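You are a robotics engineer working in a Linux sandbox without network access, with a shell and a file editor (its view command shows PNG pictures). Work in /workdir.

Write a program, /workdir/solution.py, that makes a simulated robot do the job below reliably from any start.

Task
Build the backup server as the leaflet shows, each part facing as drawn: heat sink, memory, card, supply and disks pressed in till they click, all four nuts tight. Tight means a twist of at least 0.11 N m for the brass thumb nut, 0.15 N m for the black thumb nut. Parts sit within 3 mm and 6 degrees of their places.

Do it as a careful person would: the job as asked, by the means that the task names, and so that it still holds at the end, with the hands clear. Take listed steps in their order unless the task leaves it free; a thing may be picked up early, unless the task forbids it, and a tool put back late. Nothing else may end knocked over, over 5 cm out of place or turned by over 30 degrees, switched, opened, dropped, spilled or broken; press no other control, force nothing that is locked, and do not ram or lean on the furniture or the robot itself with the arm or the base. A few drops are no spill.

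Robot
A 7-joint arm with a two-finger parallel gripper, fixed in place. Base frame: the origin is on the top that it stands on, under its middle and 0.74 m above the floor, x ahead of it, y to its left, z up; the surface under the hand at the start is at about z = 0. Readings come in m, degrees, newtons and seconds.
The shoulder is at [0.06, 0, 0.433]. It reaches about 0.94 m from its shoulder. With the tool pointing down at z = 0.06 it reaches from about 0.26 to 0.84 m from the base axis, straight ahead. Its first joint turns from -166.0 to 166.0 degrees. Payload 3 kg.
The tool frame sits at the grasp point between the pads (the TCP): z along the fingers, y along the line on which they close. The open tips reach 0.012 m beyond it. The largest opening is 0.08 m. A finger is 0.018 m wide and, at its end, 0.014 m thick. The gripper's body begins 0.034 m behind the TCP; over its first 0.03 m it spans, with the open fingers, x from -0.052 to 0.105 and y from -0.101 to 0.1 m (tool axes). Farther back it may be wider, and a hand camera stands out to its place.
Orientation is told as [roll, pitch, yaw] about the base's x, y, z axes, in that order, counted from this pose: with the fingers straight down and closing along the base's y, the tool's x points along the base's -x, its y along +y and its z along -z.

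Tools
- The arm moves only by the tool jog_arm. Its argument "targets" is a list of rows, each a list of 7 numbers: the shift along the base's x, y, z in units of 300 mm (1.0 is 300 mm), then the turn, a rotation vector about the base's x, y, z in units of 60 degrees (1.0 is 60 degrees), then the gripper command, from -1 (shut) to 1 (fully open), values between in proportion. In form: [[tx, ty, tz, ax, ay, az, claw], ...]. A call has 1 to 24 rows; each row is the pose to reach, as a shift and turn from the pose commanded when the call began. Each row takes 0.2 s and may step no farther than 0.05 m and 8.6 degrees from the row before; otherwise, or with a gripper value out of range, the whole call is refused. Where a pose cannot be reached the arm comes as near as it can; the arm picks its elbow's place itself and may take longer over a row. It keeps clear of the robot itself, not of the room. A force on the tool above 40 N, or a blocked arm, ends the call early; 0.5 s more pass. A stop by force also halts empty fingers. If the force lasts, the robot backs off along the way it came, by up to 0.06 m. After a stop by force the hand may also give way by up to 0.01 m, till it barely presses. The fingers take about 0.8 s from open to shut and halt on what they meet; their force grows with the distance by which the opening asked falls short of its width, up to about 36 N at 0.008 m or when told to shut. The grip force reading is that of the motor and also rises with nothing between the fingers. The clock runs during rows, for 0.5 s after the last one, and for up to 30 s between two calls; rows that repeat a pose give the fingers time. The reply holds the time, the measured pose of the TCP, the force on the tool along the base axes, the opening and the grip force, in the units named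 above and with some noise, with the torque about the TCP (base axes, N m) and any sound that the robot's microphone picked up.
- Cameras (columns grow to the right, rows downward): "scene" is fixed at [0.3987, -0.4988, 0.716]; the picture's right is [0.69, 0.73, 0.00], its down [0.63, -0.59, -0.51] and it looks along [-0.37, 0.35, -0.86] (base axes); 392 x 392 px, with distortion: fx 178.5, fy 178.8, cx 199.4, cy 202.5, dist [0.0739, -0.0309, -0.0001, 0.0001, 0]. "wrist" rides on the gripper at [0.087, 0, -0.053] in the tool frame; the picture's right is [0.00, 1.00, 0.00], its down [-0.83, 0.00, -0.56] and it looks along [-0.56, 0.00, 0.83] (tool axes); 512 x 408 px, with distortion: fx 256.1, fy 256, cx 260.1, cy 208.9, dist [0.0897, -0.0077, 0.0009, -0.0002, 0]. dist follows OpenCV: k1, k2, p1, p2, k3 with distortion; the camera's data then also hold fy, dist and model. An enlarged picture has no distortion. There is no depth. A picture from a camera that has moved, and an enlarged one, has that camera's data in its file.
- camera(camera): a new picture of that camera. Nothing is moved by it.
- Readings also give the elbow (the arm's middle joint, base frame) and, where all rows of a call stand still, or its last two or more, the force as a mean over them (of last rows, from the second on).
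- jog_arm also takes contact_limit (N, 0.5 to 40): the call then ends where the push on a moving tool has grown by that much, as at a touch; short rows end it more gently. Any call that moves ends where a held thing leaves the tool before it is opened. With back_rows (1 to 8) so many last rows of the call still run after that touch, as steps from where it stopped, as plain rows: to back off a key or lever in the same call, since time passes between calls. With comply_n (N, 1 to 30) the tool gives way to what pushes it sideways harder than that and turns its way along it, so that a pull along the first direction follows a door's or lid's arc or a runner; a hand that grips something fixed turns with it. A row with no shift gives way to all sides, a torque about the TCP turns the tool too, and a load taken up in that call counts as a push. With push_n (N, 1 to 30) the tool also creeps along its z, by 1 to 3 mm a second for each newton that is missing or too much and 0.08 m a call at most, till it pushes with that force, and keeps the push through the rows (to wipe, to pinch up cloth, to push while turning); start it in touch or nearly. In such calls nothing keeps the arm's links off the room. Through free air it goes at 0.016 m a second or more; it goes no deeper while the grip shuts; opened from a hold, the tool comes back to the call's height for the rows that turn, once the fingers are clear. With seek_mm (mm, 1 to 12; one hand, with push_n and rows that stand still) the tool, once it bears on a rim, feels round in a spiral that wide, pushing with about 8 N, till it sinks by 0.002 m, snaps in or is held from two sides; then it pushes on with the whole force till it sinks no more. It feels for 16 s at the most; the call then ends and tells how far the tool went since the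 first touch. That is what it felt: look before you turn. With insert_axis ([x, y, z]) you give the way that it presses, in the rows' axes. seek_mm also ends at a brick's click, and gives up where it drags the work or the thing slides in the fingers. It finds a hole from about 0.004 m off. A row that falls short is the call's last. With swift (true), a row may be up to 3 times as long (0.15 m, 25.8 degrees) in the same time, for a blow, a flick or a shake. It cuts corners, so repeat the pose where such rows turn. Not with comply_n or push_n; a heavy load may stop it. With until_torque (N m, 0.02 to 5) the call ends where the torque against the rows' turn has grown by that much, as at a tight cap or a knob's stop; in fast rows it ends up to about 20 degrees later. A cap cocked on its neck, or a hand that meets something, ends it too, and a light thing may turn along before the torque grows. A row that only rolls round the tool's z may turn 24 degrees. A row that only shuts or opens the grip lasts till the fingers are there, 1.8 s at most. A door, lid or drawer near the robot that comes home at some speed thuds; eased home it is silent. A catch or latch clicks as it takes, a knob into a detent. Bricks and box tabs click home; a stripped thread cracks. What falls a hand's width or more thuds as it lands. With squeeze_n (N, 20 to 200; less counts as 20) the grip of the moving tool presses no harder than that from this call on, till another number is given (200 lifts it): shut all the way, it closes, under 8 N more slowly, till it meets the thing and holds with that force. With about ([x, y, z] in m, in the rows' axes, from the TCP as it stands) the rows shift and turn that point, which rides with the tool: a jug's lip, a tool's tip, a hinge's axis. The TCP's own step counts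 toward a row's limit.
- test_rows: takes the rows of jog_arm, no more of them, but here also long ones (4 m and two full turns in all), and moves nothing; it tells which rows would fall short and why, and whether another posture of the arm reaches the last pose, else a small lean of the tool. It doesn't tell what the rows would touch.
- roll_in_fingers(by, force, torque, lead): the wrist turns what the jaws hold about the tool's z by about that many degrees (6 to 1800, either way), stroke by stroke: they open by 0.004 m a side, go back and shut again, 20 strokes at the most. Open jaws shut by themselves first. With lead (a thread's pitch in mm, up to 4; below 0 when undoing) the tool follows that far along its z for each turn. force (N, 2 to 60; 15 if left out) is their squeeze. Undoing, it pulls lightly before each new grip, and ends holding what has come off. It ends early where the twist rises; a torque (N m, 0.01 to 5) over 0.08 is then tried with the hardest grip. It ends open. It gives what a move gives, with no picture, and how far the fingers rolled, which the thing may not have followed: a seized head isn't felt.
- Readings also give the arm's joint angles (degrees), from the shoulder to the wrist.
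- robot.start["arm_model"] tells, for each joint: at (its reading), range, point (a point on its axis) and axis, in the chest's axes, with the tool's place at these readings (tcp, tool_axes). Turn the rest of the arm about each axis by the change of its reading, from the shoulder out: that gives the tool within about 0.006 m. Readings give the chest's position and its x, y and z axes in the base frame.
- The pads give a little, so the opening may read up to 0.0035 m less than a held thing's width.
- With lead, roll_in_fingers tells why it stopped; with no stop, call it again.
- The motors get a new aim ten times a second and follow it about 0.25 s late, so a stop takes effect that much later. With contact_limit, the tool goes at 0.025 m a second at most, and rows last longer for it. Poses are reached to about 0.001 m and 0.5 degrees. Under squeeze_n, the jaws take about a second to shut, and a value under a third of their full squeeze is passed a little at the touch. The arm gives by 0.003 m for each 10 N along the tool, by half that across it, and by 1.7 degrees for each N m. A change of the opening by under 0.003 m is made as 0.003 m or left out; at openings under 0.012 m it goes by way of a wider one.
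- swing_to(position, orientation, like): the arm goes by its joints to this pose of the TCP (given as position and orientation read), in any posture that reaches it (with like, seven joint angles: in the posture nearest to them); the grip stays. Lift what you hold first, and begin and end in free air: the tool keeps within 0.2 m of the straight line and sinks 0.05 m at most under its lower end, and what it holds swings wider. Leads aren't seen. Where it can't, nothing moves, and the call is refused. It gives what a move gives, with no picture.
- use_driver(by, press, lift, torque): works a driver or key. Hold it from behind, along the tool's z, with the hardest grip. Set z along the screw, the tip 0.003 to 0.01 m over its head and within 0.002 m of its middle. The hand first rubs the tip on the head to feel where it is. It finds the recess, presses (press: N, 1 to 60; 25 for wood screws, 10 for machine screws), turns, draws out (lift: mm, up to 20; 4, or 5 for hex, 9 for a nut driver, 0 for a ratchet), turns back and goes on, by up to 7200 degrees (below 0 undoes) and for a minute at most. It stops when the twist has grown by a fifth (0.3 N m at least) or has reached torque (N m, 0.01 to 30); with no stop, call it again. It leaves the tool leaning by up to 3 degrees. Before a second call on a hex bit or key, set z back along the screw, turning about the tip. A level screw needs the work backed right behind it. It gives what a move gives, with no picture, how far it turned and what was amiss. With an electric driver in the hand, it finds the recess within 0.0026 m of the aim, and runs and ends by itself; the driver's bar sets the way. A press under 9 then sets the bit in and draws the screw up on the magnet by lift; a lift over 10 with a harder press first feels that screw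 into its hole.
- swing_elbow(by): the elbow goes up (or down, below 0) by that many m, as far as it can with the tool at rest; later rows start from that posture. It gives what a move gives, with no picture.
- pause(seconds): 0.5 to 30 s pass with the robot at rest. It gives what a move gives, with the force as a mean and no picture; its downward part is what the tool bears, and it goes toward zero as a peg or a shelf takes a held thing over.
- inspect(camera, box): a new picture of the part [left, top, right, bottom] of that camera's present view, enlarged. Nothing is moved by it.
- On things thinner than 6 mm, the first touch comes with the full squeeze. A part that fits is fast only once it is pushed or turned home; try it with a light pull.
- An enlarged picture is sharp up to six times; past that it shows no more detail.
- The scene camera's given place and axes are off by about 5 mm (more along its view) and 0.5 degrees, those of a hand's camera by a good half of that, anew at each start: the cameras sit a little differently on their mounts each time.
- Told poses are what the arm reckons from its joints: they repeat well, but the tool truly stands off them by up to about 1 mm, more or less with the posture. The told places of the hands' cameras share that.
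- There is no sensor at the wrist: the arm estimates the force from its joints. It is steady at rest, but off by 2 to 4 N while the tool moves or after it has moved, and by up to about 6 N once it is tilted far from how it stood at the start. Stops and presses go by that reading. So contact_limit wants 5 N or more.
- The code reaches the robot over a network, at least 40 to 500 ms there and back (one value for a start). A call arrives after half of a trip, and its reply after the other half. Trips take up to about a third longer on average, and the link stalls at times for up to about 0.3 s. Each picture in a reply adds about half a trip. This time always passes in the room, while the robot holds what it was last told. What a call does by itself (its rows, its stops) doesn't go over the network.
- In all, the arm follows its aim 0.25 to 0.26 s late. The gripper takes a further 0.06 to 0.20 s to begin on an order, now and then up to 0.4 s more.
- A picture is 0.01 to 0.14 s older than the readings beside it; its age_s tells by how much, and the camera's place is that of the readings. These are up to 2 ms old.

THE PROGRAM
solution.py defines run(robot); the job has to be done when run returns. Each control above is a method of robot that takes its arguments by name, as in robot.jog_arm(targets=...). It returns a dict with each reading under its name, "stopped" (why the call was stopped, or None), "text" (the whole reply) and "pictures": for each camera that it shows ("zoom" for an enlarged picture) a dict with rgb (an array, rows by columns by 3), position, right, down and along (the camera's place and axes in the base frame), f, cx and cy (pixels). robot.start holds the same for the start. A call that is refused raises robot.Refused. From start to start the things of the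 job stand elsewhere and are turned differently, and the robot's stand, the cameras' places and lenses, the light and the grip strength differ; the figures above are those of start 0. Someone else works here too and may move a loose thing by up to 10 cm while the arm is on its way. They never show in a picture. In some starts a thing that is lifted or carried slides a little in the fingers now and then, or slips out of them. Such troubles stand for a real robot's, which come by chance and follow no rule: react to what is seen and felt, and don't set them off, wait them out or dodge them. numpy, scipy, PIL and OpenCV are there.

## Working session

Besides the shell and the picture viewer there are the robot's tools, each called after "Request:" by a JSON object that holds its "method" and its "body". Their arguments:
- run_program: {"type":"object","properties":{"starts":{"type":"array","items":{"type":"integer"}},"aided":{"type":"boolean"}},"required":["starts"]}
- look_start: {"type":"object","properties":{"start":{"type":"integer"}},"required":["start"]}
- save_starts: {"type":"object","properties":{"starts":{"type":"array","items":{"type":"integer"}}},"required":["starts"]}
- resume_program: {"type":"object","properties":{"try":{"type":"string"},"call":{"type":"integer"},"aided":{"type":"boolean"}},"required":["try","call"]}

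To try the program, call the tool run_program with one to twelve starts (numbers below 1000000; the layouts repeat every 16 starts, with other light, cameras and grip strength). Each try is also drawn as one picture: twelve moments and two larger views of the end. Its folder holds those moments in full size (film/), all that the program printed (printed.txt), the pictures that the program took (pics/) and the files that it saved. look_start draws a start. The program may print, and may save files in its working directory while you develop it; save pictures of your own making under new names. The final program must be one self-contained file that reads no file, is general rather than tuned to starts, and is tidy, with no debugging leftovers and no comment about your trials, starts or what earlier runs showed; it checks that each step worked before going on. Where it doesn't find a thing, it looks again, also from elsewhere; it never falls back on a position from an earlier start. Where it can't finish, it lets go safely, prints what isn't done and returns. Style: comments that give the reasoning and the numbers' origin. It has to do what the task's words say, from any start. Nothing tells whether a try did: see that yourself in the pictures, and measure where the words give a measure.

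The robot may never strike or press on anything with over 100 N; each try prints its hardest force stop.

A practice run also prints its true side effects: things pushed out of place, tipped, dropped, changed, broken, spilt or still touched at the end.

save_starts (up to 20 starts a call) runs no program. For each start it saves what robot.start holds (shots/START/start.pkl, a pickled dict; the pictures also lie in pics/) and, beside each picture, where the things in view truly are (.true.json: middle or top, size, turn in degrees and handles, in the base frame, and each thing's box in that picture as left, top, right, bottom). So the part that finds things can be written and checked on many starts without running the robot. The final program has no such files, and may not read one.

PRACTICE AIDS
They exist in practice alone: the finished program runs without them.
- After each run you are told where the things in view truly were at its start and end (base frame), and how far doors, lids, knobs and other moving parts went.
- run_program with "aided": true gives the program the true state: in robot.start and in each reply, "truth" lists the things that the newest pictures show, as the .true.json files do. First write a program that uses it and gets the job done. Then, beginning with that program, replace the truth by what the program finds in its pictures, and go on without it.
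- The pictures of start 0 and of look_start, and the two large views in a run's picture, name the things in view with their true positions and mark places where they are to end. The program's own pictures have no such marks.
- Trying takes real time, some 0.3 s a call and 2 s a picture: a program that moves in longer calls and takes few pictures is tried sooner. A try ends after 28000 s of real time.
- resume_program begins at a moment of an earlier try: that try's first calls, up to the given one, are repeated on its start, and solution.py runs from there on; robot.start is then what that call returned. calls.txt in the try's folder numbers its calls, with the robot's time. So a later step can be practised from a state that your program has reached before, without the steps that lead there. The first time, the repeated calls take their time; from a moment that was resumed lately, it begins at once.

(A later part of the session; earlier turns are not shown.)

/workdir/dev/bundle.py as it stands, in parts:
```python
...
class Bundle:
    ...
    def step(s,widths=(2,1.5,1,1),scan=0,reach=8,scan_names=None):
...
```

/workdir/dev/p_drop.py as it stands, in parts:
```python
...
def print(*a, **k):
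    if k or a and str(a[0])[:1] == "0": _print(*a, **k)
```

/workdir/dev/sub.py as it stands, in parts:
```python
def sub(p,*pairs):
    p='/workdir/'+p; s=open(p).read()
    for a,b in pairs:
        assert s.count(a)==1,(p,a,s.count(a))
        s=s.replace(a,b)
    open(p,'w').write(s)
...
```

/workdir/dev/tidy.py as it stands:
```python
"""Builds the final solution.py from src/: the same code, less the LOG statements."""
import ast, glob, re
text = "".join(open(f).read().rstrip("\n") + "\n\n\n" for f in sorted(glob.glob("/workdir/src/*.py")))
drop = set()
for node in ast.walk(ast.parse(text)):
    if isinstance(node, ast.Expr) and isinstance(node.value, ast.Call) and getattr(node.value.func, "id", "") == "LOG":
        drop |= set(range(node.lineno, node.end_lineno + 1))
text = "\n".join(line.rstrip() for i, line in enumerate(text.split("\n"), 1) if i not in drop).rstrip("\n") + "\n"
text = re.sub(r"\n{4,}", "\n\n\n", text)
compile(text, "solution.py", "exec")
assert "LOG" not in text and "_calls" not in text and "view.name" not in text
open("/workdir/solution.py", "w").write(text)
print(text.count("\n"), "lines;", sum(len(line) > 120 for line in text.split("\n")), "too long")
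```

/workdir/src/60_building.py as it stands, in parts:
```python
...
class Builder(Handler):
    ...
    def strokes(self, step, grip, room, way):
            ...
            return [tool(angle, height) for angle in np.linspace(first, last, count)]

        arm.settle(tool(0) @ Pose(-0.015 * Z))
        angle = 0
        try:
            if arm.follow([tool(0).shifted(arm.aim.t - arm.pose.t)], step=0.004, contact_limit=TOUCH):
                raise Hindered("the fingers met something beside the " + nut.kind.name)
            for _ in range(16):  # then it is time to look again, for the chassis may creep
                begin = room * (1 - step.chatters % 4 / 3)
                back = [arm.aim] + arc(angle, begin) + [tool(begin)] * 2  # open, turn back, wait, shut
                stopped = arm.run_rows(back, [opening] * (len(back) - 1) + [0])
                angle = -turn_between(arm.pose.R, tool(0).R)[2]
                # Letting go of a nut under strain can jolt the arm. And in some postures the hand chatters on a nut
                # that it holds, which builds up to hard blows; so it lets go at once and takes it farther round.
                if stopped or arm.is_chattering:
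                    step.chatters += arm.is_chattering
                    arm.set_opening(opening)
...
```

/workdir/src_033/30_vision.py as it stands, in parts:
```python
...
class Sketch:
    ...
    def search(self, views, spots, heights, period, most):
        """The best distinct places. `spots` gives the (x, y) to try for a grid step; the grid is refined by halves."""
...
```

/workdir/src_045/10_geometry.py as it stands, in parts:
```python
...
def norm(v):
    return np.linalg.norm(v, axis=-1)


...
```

Request:
{"method": "resume_program", "body": {"try": "045_start109", "call": 1685}}

```text
start 109: the program ran to its end; ended at 3292 s after 30 calls; force stops 1, the hardest at 63 N; side effects: none; picture: runs/049_start109/film.png
truly, at the start (base frame, m): server chassis middle [0.271, -0.001, 0.065], turned -87.0 degrees; mainboard middle [0.315, 0.391, 0.02], turned -91.0 degrees; processor middle [0.16, 0.425, 0.019], turned -91.0 degrees; cooling fan middle [0.225, -0.205, 0.033], turned -90.0 degrees; cooling fan middle [0.263, -0.312, 0.033], turned 177.0 degrees; clamp bar middle [0.275, -0.418, 0.013], turned -90.0 degrees; brass thumb nut middle [0.04, 0.312, 0.009], turned -70.0 degrees; brass thumb nut middle [0.151, 0.241, 0.019], turned -91.0 degrees; heat sink middle [0.159, 0.355, 0.024], turned -91.0 degrees; memory module middle [0.356, 0.25, 0.023], turned -91.0 degrees; memory module middle [0.306, 0.252, 0.023], turned -91.0 degrees; network card middle [0.241, 0.253, 0.031], turned -91.0 degrees; hard disk middle [0.341, -0.225, 0.068], turned -90.0 degrees; hard disk middle [0.295, -0.225, 0.068], turned -90.0 degrees; hard disk middle [0.387, -0.225, 0.068], turned -90.0 degrees; hard disk middle [0.387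, -0.33, 0.068], turned -90.0 degrees
truly, at the end (base frame, m): server chassis middle [0.272, 0.002, 0.065], turned -87.0 degrees; mainboard middle [0.235, 0.082, 0.027], turned -88.0 degrees; cooling fan middle [0.323, -0.008, 0.033], turned -87.0 degrees; cooling fan middle [0.224, -0.012, 0.033], turned 93.0 degrees; clamp bar middle [0.276, -0.075, 0.114], turned -87.0 degrees; brass thumb nut middle [0.281, 0.031, 0.029], turned 23.0 degrees; brass thumb nut middle [0.182, 0.133, 0.029], turned -152.0 degrees; heat sink middle [0.206, 0.049, 0.04], turned -87.0 degrees; memory module middle [0.262, 0.099, 0.033], turned -87.0 degrees; memory module middle [0.285, 0.1, 0.033], turned -88.0 degrees; network card middle [0.228, 0.134, 0.041], turned -88.0 degrees; power supply middle [0.342, 0.09, 0.028], turned -87.0 degrees; hard disk middle [0.343, -0.095, 0.068], turned -87.0 degrees; hard disk middle [0.239, -0.1, 0.068], turned -87.0 degrees; hard disk middle [0.265, -0.099, 0.068], turned -87.0 degrees; hard disk middle [0.291, -0.098, 0.068], turned -88.0 degrees
chattering True
(np.float64(25.799973624543448), True) 0
(np.float64(80.15547778251131), False) 2
(np.float64(80.21320158140811), False) 2
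(np.float64(79.98595226203867), False) 2
(np.float64(79.77199374532358), False) 2
(np.float64(79.69980530331051), False) 2
(np.float64(80.02766249904168), False) 2
(np.float64(80.15811890315665), False) 2
(np.float64(79.77188594007362), False) 2
```

```bash
cd /workdir && cp solution_045.txt solution.py; cat runs/049*/trace.txt | cut -c1-260
```

```text
1 jog_arm 2 {} t 3203.6 [364.3 -70.1 146.4] [-0.1, -8.2, 3.6] F [-0.3, -0.1, -2.5] T [-0.05, -0.19, -0.17] w 0.0314 0.0 q [-48  15  44 169  48 -13 -57] | mean force: [0.69, -0.17, -3.89] / roll: [210.0, -260.0]
2 jog_arm 10 {} t 3206.3 [364.9 -70.5 147.8] [0.1, -7.7, -56.6] F [-0.8, -0.4, -1.7] T [-0.11, -0.07, -0.12] w 0.0314 0.0 q [-24  20  30 154 106 -17 -46] | roll: [230.0, -170.0]
3 jog_arm 3 {} t 3207.5 [364.2 -68.2 162.1] [0.0, -7.7, -56.4] F [0.8, -0.4, -3.0] T [-0.05, 0.02, -0.3] w 0.0314 0.0 q [-32  19  37 153 114 -20 -56] | roll: [230.0, -160.0]
4 jog_arm 2 {} t 3208.5 [362.9 -68.8 162.2] [0.0, -7.7, -56.5] F [0.6, -0.2, -2.4] T [-0.06, 0.0, -0.31] w 0.0314 0.1 q [-32  18  37 153 114 -19 -56] | roll: [230.0, -160.0]
5 jog_arm 5 {'contact_limit': 7} t 3210.2 [364.2 -70.6 147.1] [0.0, -7.7, -56.5] F [0.3, -0.7, -0.7] T [0.01, 0.08, -0.18] w 0.0314 0.1 q [-24  20  30 154 105 -17 -46] | roll: [230.0, -170.0]
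6 jog_arm 20 {} t 3215.4 [364.8 -70.4 147.6] [0.1, -7.7, 3.6] F [1.8, -0.9, -3.0] T [-0.08, -0.06, -0.32] w 0.0217 28.3 q [-45  14  42 169  50 -11 -58] | mean force: [0.79, -0.14, -0.82] / roll: [210.0, -270.0]
7 jog_arm 19 {'until_torque': 0.31} t 3217.9 [366.3 -70.1 143.9] [0.1, -7.9, -22.2] F [0.7, -1.5, -8.6] T [-0.18, -0.07, -0.07] w 0.0215 28.2 q [-36  17  38 166  64 -15 -42] | roll: [180.0, -290.0] / stopped in row 5: the torque grew by the amount asked; the c
8 jog_arm 8 {} t 3222.4 [365.  -69.7 146. ] [0.0, -8.1, 3.7] F [6.2, -2.4, -11.6] T [-0.18, -0.06, -0.21] w 0.0219 27.7 q [-46  15  42 170  45 -12 -54] | mean force: [0.01, 0.83, -0.68] / roll: [210.0, -260.0]
9 jog_arm 2 {} t 3224.6 [365.1 -70.1 145.6] [-0.1, -8.2, 3.8] F [-0.4, 0.0, -2.2] T [-0.17, -0.06, -0.33] w 0.0315 0.0 q [-47  15  43 170  45 -13 -54] | mean force: [0.61, -0.11, -3.96] / roll: [210.0, -260.0]
10 jog_arm 7 {} t 3227.4 [366.  -69.3 145.9] [0.1, -8.4, -16.1] F [-6.0, 8.3, 22.5] T [0.06, -0.11, -0.13] w 0.0222 28.9 q [-40  16  40 168  56 -15 -42] | mean force: [0.81, 1.27, -0.38] / roll: [190.0, -290.0]
11 jog_arm 2 {} t 3228.9 [366.6 -69.6 142.9] [0.1, -8.3, -16.2] F [0.6, 0.2, -1.6] T [0.04, -0.04, -0.19] w 0.0321 0.1 q [-40  17  40 167  56 -16 -42] | mean force: [0.5, -0.45, -7.83] / roll: [190.0, -280.0] / stops so far: 1, the hardest at 63 N / stopped in
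12 jog_arm 2 {} t 3230.3 [367.  -69.7 143.5] [0.1, -8.4, -16.2] F [0.3, -0.2, -1.6] T [0.07, -0.02, -0.23] w 0.0308 0.0 q [-40  17  40 167  56 -16 -42] | mean force: [0.31, -0.13, -1.68] / roll: [190.0, -280.0] / stops so far: 1, the hardest at 63 N
13 jog_arm 7 {} t 3233.0 [365.9 -68.9 147.1] [0.4, -8.2, -36.3] F [0.7, 3.7, -1.0] T [-0.01, -0.24, -0.24] w 0.0213 28.0 q [-28  16  33 164  72 -14 -33] | mean force: [1.0, 2.09, -0.92] / roll: [170.0, -310.0] / stops so far: 1, the hardest at 63 N
14 jog_arm 10 {'until_torque': 0.31} t 3236.4 [367.2 -68.5 147. ] [0.0, -7.9, -116.4] F [6.0, 4.2, -0.5] T [0.08, -0.25, -0.2] w 0.0213 28.1 q [-24  26  26 141 134 -26 -20] | roll: [170.0, -200.0] / stops so far: 1, the hardest at 63 N
15 jog_arm 14 {} t 3241.1 [365.3 -68.8 146.7] [0.2, -8.0, -36.3] F [2.6, 4.4, -1.3] T [-0.03, 0.03, -0.1] w 0.0215 28.1 q [-25  16  30 164  74 -13 -34] | mean force: [2.37, 2.22, -1.89] / roll: [170.0, -310.0] / stops so far: 1, the hardest at 63 N
16 jog_arm 10 {'until_torque': 0.31} t 3243.7 [367.4 -67.9 146.6] [0.1, -7.6, -116.5] F [6.3, 9.0, -2.0] T [-0.1, -0.33, -0.19] w 0.0213 28.1 q [-24  26  26 141 134 -26 -20] | roll: [170.0, -200.0] / stops so far: 1, the hardest at 63 N
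17 jog_arm 14 {} t 3248.4 [366.  -68.9 146.7] [0.1, -8.1, -36.5] F [2.3, 3.1, -1.3] T [-0.03, -0.24, -0.15] w 0.0217 28.5 q [-26  16  31 163  75 -14 -35] | mean force: [1.93, 1.06, -1.2] / roll: [170.0, -310.0] / stops so far: 1, the hardest at 63 N
18 jog_arm 10 {'until_torque': 0.31} t 3251.0 [367.  -68.5 146.5] [0.2, -7.8, -116.5] F [5.5, 4.5, -0.9] T [-0.15, -0.39, -0.25] w 0.0215 27.9 q [-24  26  26 141 134 -26 -19] | roll: [170.0, -200.0] / stops so far: 1, the hardest at 63 N
19 jog_arm 14 {} t 3255.7 [365.9 -68.9 146.6] [0.1, -8.1, -36.5] F [2.0, 2.8, -1.1] T [0.19, 0.13, -0.22] w 0.0219 27.8 q [-24  16  30 164  74 -13 -34] | mean force: [1.58, 1.36, -1.37] / roll: [170.0, -310.0] / stops so far: 1, the hardest at 63 N
20 jog_arm 10 {'until_torque': 0.31} t 3258.3 [367.1 -68.5 146.3] [0.3, -7.9, -116.3] F [5.0, 3.7, -2.0] T [0.06, -0.37, -0.41] w 0.0219 27.6 q [-23  26  26 141 134 -25 -20] | roll: [170.0, -200.0] / stops so far: 1, the hardest at 63 N
21 jog_arm 14 {} t 3263.0 [366.1 -69.  147. ] [0.2, -8.2, -36.5] F [4.1, 3.9, -1.2] T [-0.1, -0.11, -0.06] w 0.0219 27.9 q [-26  16  31 164  73 -14 -33] | mean force: [2.81, 1.74, -1.53] / roll: [170.0, -310.0] / stops so far: 1, the hardest at 63 N
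22 jog_arm 10 {'until_torque': 0.31} t 3265.6 [367.  -69.1 146.7] [0.2, -7.9, -116.2] F [5.1, 3.0, 0.0] T [-0.11, -0.17, -0.33] w 0.0219 27.7 q [-23  26  25 141 134 -25 -21] | roll: [170.0, -200.0] / stops so far: 1, the hardest at 63 N
23 jog_arm 14 {} t 3270.3 [365.8 -69.  145.6] [0.4, -8.1, -36.4] F [2.6, 3.4, -0.9] T [-0.16, -0.09, -0.07] w 0.0213 27.8 q [  7  16   0 157 105  -5 -62] | mean force: [1.6, 1.49, -1.34] / roll: [250.0, -160.0] / stops so far: 1, the hardest at 63 N
24 jog_arm 10 {'until_torque': 0.31} t 3273.1 [367.  -68.6 145.6] [0.2, -7.9, -116.4] F [5.6, 3.0, -1.7] T [-0.16, -0.18, -0.26] w 0.0213 28.2 q [-20  26  22 140 137 -25 -23] | roll: [170.0, -200.0] / stops so far: 1, the hardest at 63 N
25 jog_arm 14 {} t 3277.7 [366.2 -69.  145.9] [0.1, -8.1, -36.4] F [2.1, 2.4, -1.8] T [-0.03, 0.04, -0.03] w 0.0213 28.1 q [  7  16   0 157 103  -6 -60] | mean force: [1.52, 1.15, -2.06] / roll: [250.0, -160.0] / stops so far: 1, the hardest at 63 N
26 jog_arm 10 {'until_torque': 0.31} t 3280.3 [366.9 -68.3 145.8] [0.4, -7.8, -116.6] F [4.6, 3.4, -1.3] T [0.02, -0.16, -0.27] w 0.0213 28.0 q [-20  26  21 141 137 -24 -23] | roll: [170.0, -200.0] / stops so far: 1, the hardest at 63 N
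27 jog_arm 14 {} t 3285.2 [365.8 -68.8 145.6] [0.2, -8.1, -36.4] F [1.4, 5.9, -2.1] T [-0.22, -0.22, -0.05] w 0.0219 27.2 q [  8  16  -1 157 103  -5 -60] | mean force: [0.55, 3.03, -1.78] / roll: [250.0, -160.0] / stops so far: 1, the hardest at 63 N
28 jog_arm 10 {'until_torque': 0.31} t 3287.8 [367.  -68.3 145.6] [0.4, -8.0, -116.2] F [4.4, 2.6, -1.8] T [0.02, -0.41, -0.26] w 0.0217 27.0 q [-20  26  22 141 137 -25 -22] | roll: [170.0, -200.0] / stops so far: 1, the hardest at 63 N
29 jog_arm 2 {} t 3289.5 [367.  -68.3 145.6] [0.3, -7.9, -116.3] F [-0.4, -1.1, -1.2] T [0.05, -0.2, -0.27] w 0.0317 0.0 q [-20  26  22 141 137 -25 -23] | mean force: [-0.56, -1.13, -1.11] / roll: [170.0, -200.0] / stops so far: 1, the hardest at 63 N
30 jog_arm 9 {} t 3291.9 [364.5 -70.3 145.2] [0.2, -8.0, -56.6] F [0.0, -0.2, -1.0] T [-0.18, -0.12, -0.17] w 0.0317 0.1 q [-15  19  22 155 105 -14 -45] | roll: [230.0, -170.0] / stops so far: 1, the hardest at 63 N
```

```bash
cd /workdir && python3 - <<'E'
import re,glob,numpy as np
P=r"\[([^]]*)\] \[([^]]*)\] F \[([^]]*)\].* q \[([^]]*)\]"
for run in sorted(glob.glob('/workdir/runs/04[012]_*')+glob.glob('/workdir/runs/039_*')):
    L=open(run+'/trace.txt').read().split('\n'); G={}
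    for i,l in enumerate(L):
        if "'until_torque'" in l:
            a,b=re.search(P+r".*mean force: \[([^]]*)\]",L[i-1]),re.search(P,l)
            if not a: continue
            p=np.array(a[1].split(),float); o=np.array(a[2].split(','),float)
            if p[2]<100 or abs(o[1])>25: continue
            d=np.linalg.norm(np.array(a[3].split(','),float)-np.array(a[5].split(','),float))
            G.setdefault((int(p[0]>300),round(o[1]/4)*4),[]).append((p[0],o[2],*np.array(a[4].split(),float)[3:6],float(b[4].split()[3]) if 'torque grew' not in l else np.nan,d))
    for k,v in G.items():
        v=np.array(v); m=np.nanmedian(v,0)
        if v[:,2].max()>=165 or m[5]>=165: print(run[-11:],'L%d'%(int(run[-2:])%16),k,len(v),'x %.0f yaw %.0f q4 %.0f q5 %.0f q6 %.0f q4end %.0f'%tuple(m[:6]),'max q4',v[:,2].max(),'chatter',(v[:,6]>5).sum())
E
```

```text
039_start19 L3 (0, 4) 24 x 214 yaw 45 q4 170 q5 112 q6 -4 q4end 159 max q4 172.0 chatter 11
039_start20 L4 (1, 4) 24 x 369 yaw 44 q4 166 q5 -38 q6 9 q4end 168 max q4 166.0 chatter 2
039_start21 L5 (0, 4) 24 x 227 yaw 71 q4 169 q5 119 q6 -2 q4end 160 max q4 170.0 chatter 4
039_start23 L7 (1, 4) 24 x 367 yaw 59 q4 164 q5 -56 q6 11 q4end 168 max q4 165.0 chatter 4
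040_start33 L1 (0, 0) 24 x 236 yaw 63 q4 170 q5 104 q6 -3 q4end 160 max q4 172.0 chatter 9
040_start37 L5 (0, 4) 26 x 228 yaw -34 q4 168 q5 105 q6 -19 q4end 162 max q4 168.0 chatter 0
040_start39 L7 (0, -16) 42 x 189 yaw -169 q4 167 q5 122 q6 -22 q4end 162 max q4 168.0 chatter 0
040_start39 L7 (1, 8) 26 x 368 yaw 45 q4 165 q5 -32 q6 12 q4end 165 max q4 165.0 chatter 0
040_start43 L11 (0, 0) 27 x 246 yaw 59 q4 170 q5 97 q6 -8 q4end 160 max q4 171.0 chatter 7
040_start46 L14 (0, -16) 38 x 188 yaw -168 q4 161 q5 -154 q6 -17 q4end 168 max q4 162.0 chatter 0
042_start65 L1 (0, 0) 26 x 235 yaw 63 q4 171 q5 105 q6 -2 q4end 160 max q4 172.0 chatter 16
042_start68 L4 (1, 0) 32 x 368 yaw 41 q4 168 q5 -26 q6 2 q4end 169 max q4 168.0 chatter 0
042_start69 L5 (0, -4) 2 x 229 yaw 131 q4 160 q5 -140 q6 -14 q4end 170 max q4 160.0 chatter 0
042_start69 L5 (0, 0) 29 x 228 yaw -169 q4 161 q5 -151 q6 -7 q4end 171 max q4 162.0 chatter 0
042_start75 L11 (0, 0) 26 x 245 yaw 59 q4 169 q5 99 q6 -9 q4end 159 max q4 171.0 chatter 1
042_start77 L13 (0, -12) 35 x 186 yaw 178 q4 168 q5 124 q6 -18 q4end 163 max q4 169.0 chatter 0
042_start77 L13 (1, -8) 29 x 364 yaw 18 q4 160 q5 95 q6 5 q4end 143 max q4 171.0 chatter 2
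042_start78 L14 (1, -8) 28 x 367 yaw 59 q4 149 q5 -118 q6 -20 q4end 166 max q4 151.0 chatter 0
```

```bash
cd /workdir && export OPENBLAS_NUM_THREADS=1 && python3 - <<'E'
exec(open('/workdir/dev/sub.py').read())
sub('src/60_building.py',('begin = room * (1 - step.chatters % 4 / 3)','begin = max(room * (1, 0.25, -0.25)[step.chatters % 3], 16 - room)  # 16 degrees is the least stroke'))
E
python3 dev/tidy.py && python3 dev/lint.py solution.py | grep -v ^unused; (cd /tmp && python3 /workdir/solution.py && echo imports); diff solution_045.txt solution.py; cp solution.py solution_050.txt; cp -r src src_050; grep -c "LOG\|truth\|open(" solution.py; grep -n "LOG\|truth\| open(" solution.py
```

```text
2760 lines; 0 too long
imports
484a485,489
>     @property
>     def is_chattering(self):
>         """At rest, a force reading keeps within some 3 N of the mean; far more means that the hand vibrates."""
>         return norm(self.reply["ft_force"] - self.force) > 5
> 
2402a2408
>         self.chatters = 0  # and how often the hand has chattered on it
2587c2593
<     def strokes(self, nut, grip, room, way):
---
>     def strokes(self, step, grip, room, way):
2589c2595
<         arm, opening, pace = self.arm, self.arm.opening, 4  # degrees a row
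---
>         arm, nut, opening, pace = self.arm, step.thing, self.arm.opening, 4  # degrees a row
2604c2610,2611
<                 back = [arm.aim] + arc(angle, room) + [tool(room)] * 2  # open, turn back, wait, shut
---
>                 begin = max(room * (1, 0.25, -0.25)[step.chatters % 3], 16 - room)  # 16 degrees is the least stroke
>                 back = [arm.aim] + arc(angle, begin) + [tool(begin)] * 2  # open, turn back, wait, shut
2607c2614,2617
<                 if stopped:  # letting go of a nut under strain can jolt the arm
---
>                 # Letting go of a nut under strain can jolt the arm. And in some postures the hand chatters on a nut
>                 # that it holds, which builds up to hard blows; so it lets go at once and takes it farther round.
>                 if stopped or arm.is_chattering:
>                     step.chatters += arm.is_chattering
2613c2623
<                 stopped = arm.run_rows(arc(room, -room, -0.0005)[1:], until_torque=TIGHT[nut.kind] + TORQUE_DOUBT)
---
>                 stopped = arm.run_rows(arc(begin, -room, -0.0005)[1:], until_torque=TIGHT[nut.kind] + TORQUE_DOUBT)
2648c2658
<             with contextlib.closing(self.strokes(nut, grip, room, self.way_to_go(step))) as series:
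---
>             with contextlib.closing(self.strokes(step, grip, room, self.way_to_go(step))) as series:
4
```

Request:
{"method": "run_program", "body": {"starts": [145,147,149,150,152,154,155,156,157,159]}}

```text
start 145: the program ran to its end; ended at 2777 s after 1398 calls; force stops 0; side effects: none; picture: runs/050_start145/film.png
truly, at the start (base frame, m): server chassis middle [0.32, -0.035, 0.065], turned -87.0 degrees; mainboard middle [0.365, 0.335, 0.02], turned -90.0 degrees; processor middle [0.21, 0.365, 0.019], turned -90.0 degrees; cooling fan middle [0.275, -0.255, 0.033], turned -90.0 degrees; cooling fan middle [0.275, -0.31, 0.033], turned -90.0 degrees; clamp bar middle [0.325, -0.468, 0.013], turned -90.0 degrees; brass thumb nut middle [0.205, 0.23, 0.019], turned -90.0 degrees; heat sink middle [0.21, 0.295, 0.024], turned -90.0 degrees; memory module middle [0.41, 0.195, 0.023], turned -90.0 degrees; memory module middle [0.36, 0.195, 0.023], turned -90.0 degrees; network card middle [0.295, 0.195, 0.031], turned -90.0 degrees; power supply middle [0.187, -0.298, 0.028], turned -90.0 degrees; hard disk middle [0.391, -0.275, 0.068], turned -90.0 degrees; hard disk middle [0.345, -0.275, 0.068], turned -90.0 degrees; hard disk middle [0.437, -0.275, 0.068], turned -90.0 degrees; hard disk middle [0.437, -0.38, 0.068], turned -90.0 degrees
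truly, at the end (base frame, m): server chassis middle [0.32, -0.035, 0.065], turned -87.0 degrees; mainboard middle [0.283, 0.046, 0.027], turned -87.0 degrees; cooling fan middle [0.372, -0.044, 0.033], turned -87.0 degrees; cooling fan middle [0.272, -0.049, 0.033], turned -87.0 degrees; clamp bar middle [0.325, -0.111, 0.114], turned -87.0 degrees; brass thumb nut middle [0.23, 0.097, 0.029], turned -127.0 degrees; brass thumb nut middle [0.329, -0.005, 0.029], turned 26.0 degrees; heat sink middle [0.255, 0.013, 0.04], turned -87.0 degrees; memory module middle [0.333, 0.065, 0.033], turned -87.0 degrees; memory module middle [0.31, 0.064, 0.033], turned -87.0 degrees; network card middle [0.276, 0.098, 0.041], turned -87.0 degrees; power supply middle [0.391, 0.054, 0.028], turned -87.0 degrees; hard disk middle [0.391, -0.132, 0.068], turned -87.0 degrees; hard disk middle [0.287, -0.136, 0.068], turned -87.0 degrees; hard disk middle [0.261, -0.137, 0.068], turned -87.0 degrees; hard disk middle [0.339, -0.134, 0.068], turned -87.0 degrees
black thumb nut: the part slipped out of the fingers
The server is built.

start 147: the program ran to its end; ended at 2595 s after 1281 calls; force stops 0; side effects: none; picture: runs/050_start147/film.png
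truly, at the start (base frame, m): server chassis middle [0.298, -0.046, 0.065], turned -90.0 degrees; mainboard middle [0.353, 0.343, 0.02], turned -89.0 degrees; processor middle [0.197, 0.369, 0.019], turned -89.0 degrees; cooling fan middle [0.275, -0.255, 0.033], turned -90.0 degrees; cooling fan middle [0.275, -0.31, 0.033], turned -90.0 degrees; clamp bar middle [0.325, -0.468, 0.013], turned -90.0 degrees; brass thumb nut middle [0.195, 0.234, 0.019], turned -89.0 degrees; brass thumb nut middle [0.197, 0.184, 0.019], turned -89.0 degrees; heat sink middle [0.199, 0.299, 0.024], turned -89.0 degrees; memory module middle [0.401, 0.204, 0.023], turned -89.0 degrees; memory module middle [0.351, 0.203, 0.023], turned -89.0 degrees; network card middle [0.286, 0.201, 0.031], turned -89.0 degrees; power supply middle [0.187, -0.298, 0.028], turned -90.0 degrees; hard disk middle [0.391, -0.275, 0.068], turned -90.0 degrees; hard disk middle [0.345, -0.275, 0.068], turned -90.0 degrees; hard disk middle [0.437, -0.275, 0.068], turned -90.0 degrees
truly, at the end (base frame, m): server chassis middle [0.299, -0.045, 0.065], turned -91.0 degrees; mainboard middle [0.267, 0.037, 0.026], turned -90.0 degrees; cooling fan middle [0.351, -0.057, 0.033], turned -91.0 degrees; cooling fan middle [0.25, -0.056, 0.033], turned 89.0 degrees; clamp bar middle [0.301, -0.122, 0.114], turned -91.0 degrees; brass thumb nut middle [0.217, 0.091, 0.029], turned -168.0 degrees; brass thumb nut middle [0.31, -0.016, 0.029], turned -70.0 degrees; heat sink middle [0.237, 0.005, 0.04], turned -90.0 degrees; memory module middle [0.318, 0.053, 0.033], turned -91.0 degrees; memory module middle [0.295, 0.053, 0.033], turned -91.0 degrees; network card middle [0.264, 0.089, 0.041], turned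 -90.0 degrees; power supply middle [0.375, 0.039, 0.028], turned -91.0 degrees; hard disk middle [0.287, -0.145, 0.068], turned -91.0 degrees; hard disk middle [0.261, -0.145, 0.068], turned -91.0 degrees; hard disk middle [0.365, -0.146, 0.068], turned -90.0 degrees; hard disk middle [0.313, -0.145, 0.068], turned -91.0 degrees
The server is built.

start 149: the program ran to its end; ended at 3355 s after 1571 calls; force stops 2, the hardest at 45 N; side effects: none; picture: runs/050_start149/film.png
truly, at the start (base frame, m): server chassis middle [0.32, -0.042, 0.065], turned -94.0 degrees; mainboard middle [0.365, 0.335, 0.02], turned -90.0 degrees; processor middle [0.21, 0.365, 0.019], turned -90.0 degrees; cooling fan middle [0.275, -0.255, 0.033], turned -90.0 degrees; cooling fan middle [0.275, -0.31, 0.033], turned -90.0 degrees; clamp bar middle [0.388, -0.468, 0.013], turned -93.0 degrees; heat sink middle [0.21, 0.295, 0.024], turned -90.0 degrees; memory module middle [0.41, 0.195, 0.023], turned -90.0 degrees; memory module middle [0.36, 0.195, 0.023], turned -90.0 degrees; network card middle [0.295, 0.195, 0.031], turned -90.0 degrees; power supply middle [0.187, -0.298, 0.028], turned -90.0 degrees; hard disk middle [0.391, -0.275, 0.068], turned -90.0 degrees; hard disk middle [0.345, -0.275, 0.068], turned -90.0 degrees; hard disk middle [0.437, -0.275, 0.068], turned -90.0 degrees; hard disk middle [0.437, -0.38, 0.068], turned -90.0 degrees; hard disk middle [0.391, -0.38, 0.068], turned -90.0 degrees
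truly, at the end (base frame, m): server chassis middle [0.322, -0.045, 0.065], turned -94.0 degrees; mainboard middle [0.295, 0.04, 0.026], turned -94.0 degrees; cooling fan middle [0.373, -0.061, 0.033], turned -94.0 degrees; cooling fan middle [0.273, -0.053, 0.033], turned -94.0 degrees; clamp bar middle [0.318, -0.122, 0.114], turned -94.0 degrees; brass thumb nut middle [0.249, 0.096, 0.029], turned -33.0 degrees; brass thumb nut middle [0.334, -0.017, 0.029], turned 13.0 degrees; heat sink middle [0.263, 0.01, 0.04], turned -94.0 degrees; memory module middle [0.347, 0.052, 0.033], turned -94.0 degrees; memory module middle [0.324, 0.054, 0.033], turned -94.0 degrees; network card middle [0.295, 0.092, 0.041], turned -94.0 degrees; power supply middle [0.403, 0.034, 0.028], turned -94.0 degrees; hard disk middle [0.329, -0.146, 0.068], turned -94.0 degrees; hard disk middle [0.277, -0.142, 0.068], turned -94.0 degrees; hard disk middle [0.381, -0.15, 0.068], turned -94.0 degrees; hard disk middle [0.251, -0.14, 0.068], turned -95.0 degrees
brass thumb nut: the brass thumb nut is not seen in the fingers
black thumb nut: found no clear way to [ 0.232 -0.113  0.197]
black thumb nut: the part slipped out of the fingers
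black thumb nut: the part slipped out of the fingers
The server is built.

start 150: the program ran to its end; ended at 2739 s after 1321 calls; force stops 0; side effects: none; picture: runs/050_start150/film.png
truly, at the start (base frame, m): server chassis middle [0.314, 0.056, 0.065], turned -93.0 degrees; mainboard middle [0.366, 0.439, 0.02], turned -90.0 degrees; processor middle [0.21, 0.468, 0.019], turned -90.0 degrees; cooling fan middle [0.275, -0.155, 0.033], turned -90.0 degrees; cooling fan middle [0.275, -0.21, 0.033], turned -90.0 degrees; clamp bar middle [0.368, -0.366, 0.013], turned 79.0 degrees; brass thumb nut middle [0.112, 0.279, 0.009], turned -104.0 degrees; brass thumb nut middle [0.207, 0.283, 0.019], turned -90.0 degrees; heat sink middle [0.211, 0.398, 0.024], turned -90.0 degrees; memory module middle [0.412, 0.299, 0.023], turned -90.0 degrees; memory module middle [0.362, 0.299, 0.023], turned -90.0 degrees; network card middle [0.297, 0.298, 0.031], turned -90.0 degrees; power supply middle [0.187, -0.198, 0.028], turned -90.0 degrees; hard disk middle [0.391, -0.175, 0.068], turned -90.0 degrees; hard disk middle [0.345, -0.175, 0.068], turned -90.0 degrees; hard disk middle [0.437, -0.175, 0.068], turned -90.0 degrees
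truly, at the end (base frame, m): server chassis middle [0.314, 0.057, 0.065], turned -93.0 degrees; mainboard middle [0.286, 0.141, 0.026], turned -94.0 degrees; cooling fan middle [0.365, 0.041, 0.033], turned -93.0 degrees; cooling fan middle [0.265, 0.048, 0.033], turned -93.0 degrees; clamp bar middle [0.311, -0.019, 0.114], turned 87.0 degrees; brass thumb nut middle [0.326, 0.085, 0.029], turned -136.0 degrees; brass thumb nut middle [0.239, 0.196, 0.029], turned -71.0 degrees; heat sink middle [0.254, 0.111, 0.04], turned -94.0 degrees; memory module middle [0.315, 0.155, 0.033], turned -94.0 degrees; memory module middle [0.338, 0.154, 0.033], turned -94.0 degrees; network card middle [0.285, 0.193, 0.041], turned -94.0 degrees; power supply middle [0.394, 0.137, 0.028], turned -94.0 degrees; hard disk middle [0.323, -0.044, 0.068], turned -93.0 degrees; hard disk middle [0.271, -0.041, 0.068], turned -94.0 degrees; hard disk middle [0.375, -0.047, 0.068], turned -93.0 degrees; hard disk middle [0.297, -0.042, 0.068], turned -94.0 degrees
The server is built.

start 152: the program ran to its end; ended at 3083 s after 1467 calls; force stops 0; side effects: none; picture: runs/050_start152/film.png
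truly, at the start (base frame, m): server chassis middle [0.349, -0.105, 0.065], turned -135.0 degrees; mainboard middle [0.636, 0.12, 0.02], turned -135.0 degrees; processor middle [0.548, 0.251, 0.019], turned -135.0 degrees; cooling fan middle [0.156, -0.233, 0.033], turned -135.0 degrees; cooling fan middle [0.072, -0.33, 0.033], turned -170.0 degrees; clamp bar middle [0.04, -0.419, 0.013], turned -135.0 degrees; brass thumb nut middle [0.359, 0.237, 0.009], turned 113.0 degrees; brass thumb nut middle [0.336, 0.205, 0.009], turned 5.0 degrees; heat sink middle [0.498, 0.202, 0.024], turned -135.0 degrees; memory module middle [0.569, -0.01, 0.023], turned -135.0 degrees; memory module middle [0.534, 0.025, 0.023], turned -135.0 degrees; network card middle [0.488, 0.071, 0.031], turned -135.0 degrees; power supply middle [0.063, -0.202, 0.028], turned -135.0 degrees; hard disk middle [0.224, -0.329, 0.068], turned -135.0 degrees; hard disk middle [0.191, -0.297, 0.068], turned -135.0 degrees; hard disk middle [0.256, -0.362, 0.068], turned -135.0 degrees
truly, at the end (base frame, m): server chassis middle [0.348, -0.105, 0.065], turned -135.0 degrees; mainboard middle [0.382, -0.024, 0.027], turned -134.0 degrees; cooling fan middle [0.376, -0.15, 0.033], turned -135.0 degrees; cooling fan middle [0.305, -0.08, 0.033], turned 45.0 degrees; clamp bar middle [0.295, -0.161, 0.114], turned -135.0 degrees; brass thumb nut middle [0.376, -0.092, 0.029], turned -178.0 degrees; brass thumb nut middle [0.384, 0.049, 0.029], turned 40.0 degrees; heat sink middle [0.338, -0.025, 0.04], turned -134.0 degrees; memory module middle [0.413, -0.032, 0.033], turned -135.0 degrees; memory module middle [0.429, -0.048, 0.033], turned -135.0 degrees; network card middle [0.415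, 0.016, 0.041], turned -134.0 degrees; power supply middle [0.461, -0.098, 0.028], turned -135.0 degrees; hard disk middle [0.269, -0.168, 0.068], turned -134.0 degrees; hard disk middle [0.251, -0.15, 0.068], turned -134.0 degrees; hard disk middle [0.232, -0.132, 0.068], turned -135.0 degrees; hard disk middle [0.288, -0.187, 0.068], turned -134.0 degrees
brass thumb nut: the part slipped out of the fingers
brass thumb nut: the part slipped out of the fingers
blue disk: the part slipped out of the fingers
black thumb nut: the black thumb nut does not go in
The server is built.

start 154: the program ran to its end; ended at 2907 s after 1498 calls; force stops 0; side effects: none; picture: runs/050_start154/film.png
truly, at the start (base frame, m): server chassis middle [0.32, 0.015, 0.065], turned -85.0 degrees; mainboard middle [0.365, 0.385, 0.02], turned -90.0 degrees; processor middle [0.21, 0.415, 0.019], turned -90.0 degrees; cooling fan middle [0.3, -0.352, 0.033], turned 105.0 degrees; cooling fan middle [0.275, -0.299, 0.033], turned -70.0 degrees; clamp bar middle [0.325, -0.418, 0.013], turned -90.0 degrees; brass thumb nut middle [0.088, 0.299, 0.009], turned 80.0 degrees; brass thumb nut middle [0.205, 0.23, 0.019], turned -90.0 degrees; heat sink middle [0.21, 0.345, 0.024], turned -90.0 degrees; memory module middle [0.41, 0.245, 0.023], turned -90.0 degrees; memory module middle [0.36, 0.245, 0.023], turned -90.0 degrees; network card middle [0.295, 0.245, 0.031], turned -90.0 degrees; power supply middle [0.187, -0.248, 0.028], turned -90.0 degrees; hard disk middle [0.391, -0.225, 0.068], turned -90.0 degrees; hard disk middle [0.345, -0.225, 0.068], turned -90.0 degrees; hard disk middle [0.437, -0.225, 0.068], turned -90.0 degrees
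truly, at the end (base frame, m): server chassis middle [0.323, 0.011, 0.065], turned -85.0 degrees; mainboard middle [0.283, 0.089, 0.027], turned -85.0 degrees; cooling fan middle [0.375, 0.003, 0.033], turned 95.0 degrees; cooling fan middle [0.275, -0.005, 0.033], turned -85.0 degrees; clamp bar middle [0.33, -0.065, 0.114], turned -85.0 degrees; brass thumb nut middle [0.331, 0.04, 0.029], turned 42.0 degrees; brass thumb nut middle [0.228, 0.138, 0.029], turned -147.0 degrees; heat sink middle [0.256, 0.055, 0.04], turned -85.0 degrees; memory module middle [0.31, 0.107, 0.033], turned -85.0 degrees; memory module middle [0.333, 0.109, 0.033], turned -85.0 degrees; network card middle [0.275, 0.141, 0.041], turned -85.0 degrees; power supply middle [0.39, 0.102, 0.028], turned -85.0 degrees; hard disk middle [0.397, -0.083, 0.068], turned -85.0 degrees; hard disk middle [0.294, -0.092, 0.068], turned -85.0 degrees; hard disk middle [0.319, -0.09, 0.068], turned -85.0 degrees; hard disk middle [0.268, -0.094, 0.068], turned -85.0 degrees
The server is built.

start 155: the program ran to its end; ended at 2792 s after 1448 calls; force stops 0; side effects: none; picture: runs/050_start155/film.png
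truly, at the start (base frame, m): server chassis middle [0.337, -0.055, 0.065], turned -91.0 degrees; mainboard middle [0.363, 0.345, 0.02], turned -89.0 degrees; processor middle [0.208, 0.374, 0.019], turned -89.0 degrees; cooling fan middle [0.302, -0.287, 0.033], turned 60.0 degrees; cooling fan middle [0.286, -0.384, 0.033], turned -108.0 degrees; clamp bar middle [0.355, -0.471, 0.013], turned -96.0 degrees; brass thumb nut middle [0.204, 0.239, 0.019], turned -89.0 degrees; brass thumb nut middle [0.205, 0.189, 0.019], turned -89.0 degrees; heat sink middle [0.209, 0.304, 0.024], turned -89.0 degrees; memory module middle [0.41, 0.206, 0.023], turned -89.0 degrees; memory module middle [0.36, 0.205, 0.023], turned -89.0 degrees; network card middle [0.295, 0.205, 0.031], turned -89.0 degrees; power supply middle [0.187, -0.298, 0.028], turned -90.0 degrees; hard disk middle [0.391, -0.275, 0.068], turned -90.0 degrees; hard disk middle [0.345, -0.275, 0.068], turned -90.0 degrees; hard disk middle [0.437, -0.275, 0.068], turned -90.0 degrees
truly, at the end (base frame, m): server chassis middle [0.336, -0.055, 0.065], turned -92.0 degrees; mainboard middle [0.305, 0.029, 0.026], turned -92.0 degrees; cooling fan middle [0.388, -0.068, 0.033], turned 88.0 degrees; cooling fan middle [0.287, -0.065, 0.033], turned 88.0 degrees; clamp bar middle [0.336, -0.132, 0.114], turned -92.0 degrees; brass thumb nut middle [0.348, -0.026, 0.029], turned -113.0 degrees; brass thumb nut middle [0.257, 0.083, 0.029], turned -120.0 degrees; heat sink middle [0.274, -0.003, 0.04], turned -92.0 degrees; memory module middle [0.333, 0.044, 0.033], turned -92.0 degrees; memory module middle [0.356, 0.043, 0.033], turned -91.0 degrees; network card middle [0.302, 0.081, 0.041], turned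 -92.0 degrees; power supply middle [0.413, 0.028, 0.028], turned -92.0 degrees; hard disk middle [0.399, -0.157, 0.068], turned -92.0 degrees; hard disk middle [0.295, -0.153, 0.068], turned -92.0 degrees; hard disk middle [0.321, -0.154, 0.068], turned -92.0 degrees; hard disk middle [0.347, -0.155, 0.068], turned -92.0 degrees
fan: the part slipped out of the fingers
The server is built.

start 156: the program ran to its end; ended at 2349 s after 1239 calls; force stops 0; side effects: none; picture: runs/050_start156/film.png
truly, at the start (base frame, m): server chassis middle [0.323, 0.054, 0.065], turned -92.0 degrees; mainboard middle [0.365, 0.435, 0.02], turned -90.0 degrees; processor middle [0.21, 0.465, 0.019], turned -90.0 degrees; cooling fan middle [0.275, -0.155, 0.033], turned -90.0 degrees; cooling fan middle [0.273, -0.237, 0.033], turned 73.0 degrees; clamp bar middle [0.325, -0.368, 0.013], turned -90.0 degrees; brass thumb nut middle [0.205, 0.33, 0.019], turned -90.0 degrees; brass thumb nut middle [0.205, 0.28, 0.019], turned -90.0 degrees; memory module middle [0.41, 0.295, 0.023], turned -90.0 degrees; memory module middle [0.36, 0.295, 0.023], turned -90.0 degrees; network card middle [0.295, 0.295, 0.031], turned -90.0 degrees; power supply middle [0.187, -0.198, 0.028], turned -90.0 degrees; hard disk middle [0.391, -0.175, 0.068], turned -90.0 degrees; hard disk middle [0.345, -0.175, 0.068], turned -90.0 degrees; hard disk middle [0.437, -0.175, 0.068], turned -90.0 degrees; hard disk middle [0.437, -0.28, 0.068], turned -90.0 degrees
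truly, at the end (base frame, m): server chassis middle [0.323, 0.051, 0.065], turned -93.0 degrees; mainboard middle [0.294, 0.136, 0.026], turned -93.0 degrees; cooling fan middle [0.375, 0.037, 0.033], turned -92.0 degrees; cooling fan middle [0.274, 0.042, 0.033], turned 88.0 degrees; clamp bar middle [0.321, -0.024, 0.114], turned -93.0 degrees; brass thumb nut middle [0.335, 0.08, 0.029], turned -105.0 degrees; brass thumb nut middle [0.246, 0.19, 0.029], turned -73.0 degrees; heat sink middle [0.263, 0.105, 0.04], turned 87.0 degrees; memory module middle [0.323, 0.15, 0.033], turned -93.0 degrees; memory module middle [0.346, 0.149, 0.033], turned -93.0 degrees; network card middle [0.292, 0.188, 0.041], turned -93.0 degrees; power supply middle [0.402, 0.133, 0.028], turned -93.0 degrees; hard disk middle [0.333, -0.049, 0.068], turned -92.0 degrees; hard disk middle [0.281, -0.046, 0.068], turned -92.0 degrees; hard disk middle [0.385, -0.052, 0.068], turned -93.0 degrees; hard disk middle [0.307, -0.048, 0.068], turned -92.0 degrees
The server is built.

start 157: the program ran to its end; ended at 3266 s after 1627 calls; force stops 0; side effects: none; picture: runs/050_start157/film.png
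truly, at the start (base frame, m): server chassis middle [0.271, -0.001, 0.065], turned -87.0 degrees; mainboard middle [0.315, 0.391, 0.02], turned -91.0 degrees; processor middle [0.16, 0.425, 0.019], turned -91.0 degrees; cooling fan middle [0.225, -0.205, 0.033], turned -90.0 degrees; cooling fan middle [0.263, -0.312, 0.033], turned 177.0 degrees; clamp bar middle [0.275, -0.418, 0.013], turned -90.0 degrees; brass thumb nut middle [0.04, 0.312, 0.009], turned -70.0 degrees; brass thumb nut middle [0.151, 0.241, 0.019], turned -91.0 degrees; heat sink middle [0.159, 0.355, 0.024], turned -91.0 degrees; memory module middle [0.356, 0.25, 0.023], turned -91.0 degrees; memory module middle [0.306, 0.252, 0.023], turned -91.0 degrees; network card middle [0.241, 0.253, 0.031], turned -91.0 degrees; hard disk middle [0.341, -0.225, 0.068], turned -90.0 degrees; hard disk middle [0.295, -0.225, 0.068], turned -90.0 degrees; hard disk middle [0.387, -0.225, 0.068], turned -90.0 degrees; hard disk middle [0.387, -0.33, 0.068], turned -90.0 degrees
truly, at the end (base frame, m): server chassis middle [0.272, -0.001, 0.065], turned -87.0 degrees; mainboard middle [0.234, 0.079, 0.027], turned -87.0 degrees; cooling fan middle [0.324, -0.011, 0.033], turned -88.0 degrees; cooling fan middle [0.224, -0.016, 0.033], turned 93.0 degrees; clamp bar middle [0.277, -0.078, 0.114], turned -87.0 degrees; brass thumb nut middle [0.281, 0.028, 0.029], turned 11.0 degrees; brass thumb nut middle [0.182, 0.13, 0.029], turned -163.0 degrees; heat sink middle [0.206, 0.045, 0.04], turned -87.0 degrees; memory module middle [0.261, 0.096, 0.033], turned -88.0 degrees; memory module middle [0.284, 0.097, 0.033], turned -87.0 degrees; network card middle [0.228, 0.131, 0.041], turned -87.0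 degrees; power supply middle [0.342, 0.087, 0.028], turned -87.0 degrees; hard disk middle [0.343, -0.098, 0.068], turned -88.0 degrees; hard disk middle [0.239, -0.103, 0.068], turned -87.0 degrees; hard disk middle [0.265, -0.102, 0.068], turned -87.0 degrees; hard disk middle [0.291, -0.1, 0.068], turned -87.0 degrees
mainboard: the part slipped out of the fingers
The server is built.

start 159: the program ran to its end; ended at 2809 s after 1343 calls; force stops 0; side effects: none; picture: runs/050_start159/film.png
truly, at the start (base frame, m): server chassis middle [0.314, 0.064, 0.065], turned -92.0 degrees; mainboard middle [0.365, 0.435, 0.02], turned -90.0 degrees; processor middle [0.21, 0.465, 0.019], turned -90.0 degrees; cooling fan middle [0.275, -0.155, 0.033], turned -90.0 degrees; cooling fan middle [0.275, -0.21, 0.033], turned -90.0 degrees; clamp bar middle [0.325, -0.368, 0.013], turned -90.0 degrees; brass thumb nut middle [0.205, 0.33, 0.019], turned -90.0 degrees; brass thumb nut middle [0.099, 0.288, 0.009], turned 110.0 degrees; heat sink middle [0.087, 0.349, 0.016], turned 102.0 degrees; memory module middle [0.41, 0.295, 0.023], turned -90.0 degrees; memory module middle [0.36, 0.295, 0.023], turned -90.0 degrees; network card middle [0.295, 0.295, 0.031], turned -90.0 degrees; power supply middle [0.187, -0.198, 0.028], turned -90.0 degrees; hard disk middle [0.391, -0.175, 0.068], turned -90.0 degrees; hard disk middle [0.345, -0.175, 0.068], turned -90.0 degrees; hard disk middle [0.437, -0.175, 0.068], turned -90.0 degrees
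truly, at the end (base frame, m): server chassis middle [0.315, 0.063, 0.065], turned -93.0 degrees; mainboard middle [0.284, 0.147, 0.027], turned -93.0 degrees; cooling fan middle [0.366, 0.049, 0.033], turned -92.0 degrees; cooling fan middle [0.265, 0.054, 0.033], turned -93.0 degrees; clamp bar middle [0.314, -0.013, 0.114], turned -93.0 degrees; brass thumb nut middle [0.237, 0.202, 0.029], turned -99.0 degrees; brass thumb nut middle [0.326, 0.092, 0.029], turned 63.0 degrees; heat sink middle [0.253, 0.117, 0.04], turned 87.0 degrees; memory module middle [0.313, 0.162, 0.033], turned -93.0 degrees; memory module middle [0.336, 0.161, 0.033], turned -93.0 degrees; network card middle [0.283, 0.199, 0.041], turned -93.0 degrees; power supply middle [0.393, 0.145, 0.028], turned -92.0 degrees; hard disk middle [0.247, -0.034, 0.068], turned -93.0 degrees; hard disk middle [0.273, -0.035, 0.068], turned -93.0 degrees; hard disk middle [0.377, -0.039, 0.068], turned -93.0 degrees; hard disk middle [0.299, -0.036, 0.068], turned -93.0 degrees
The server is built.
```

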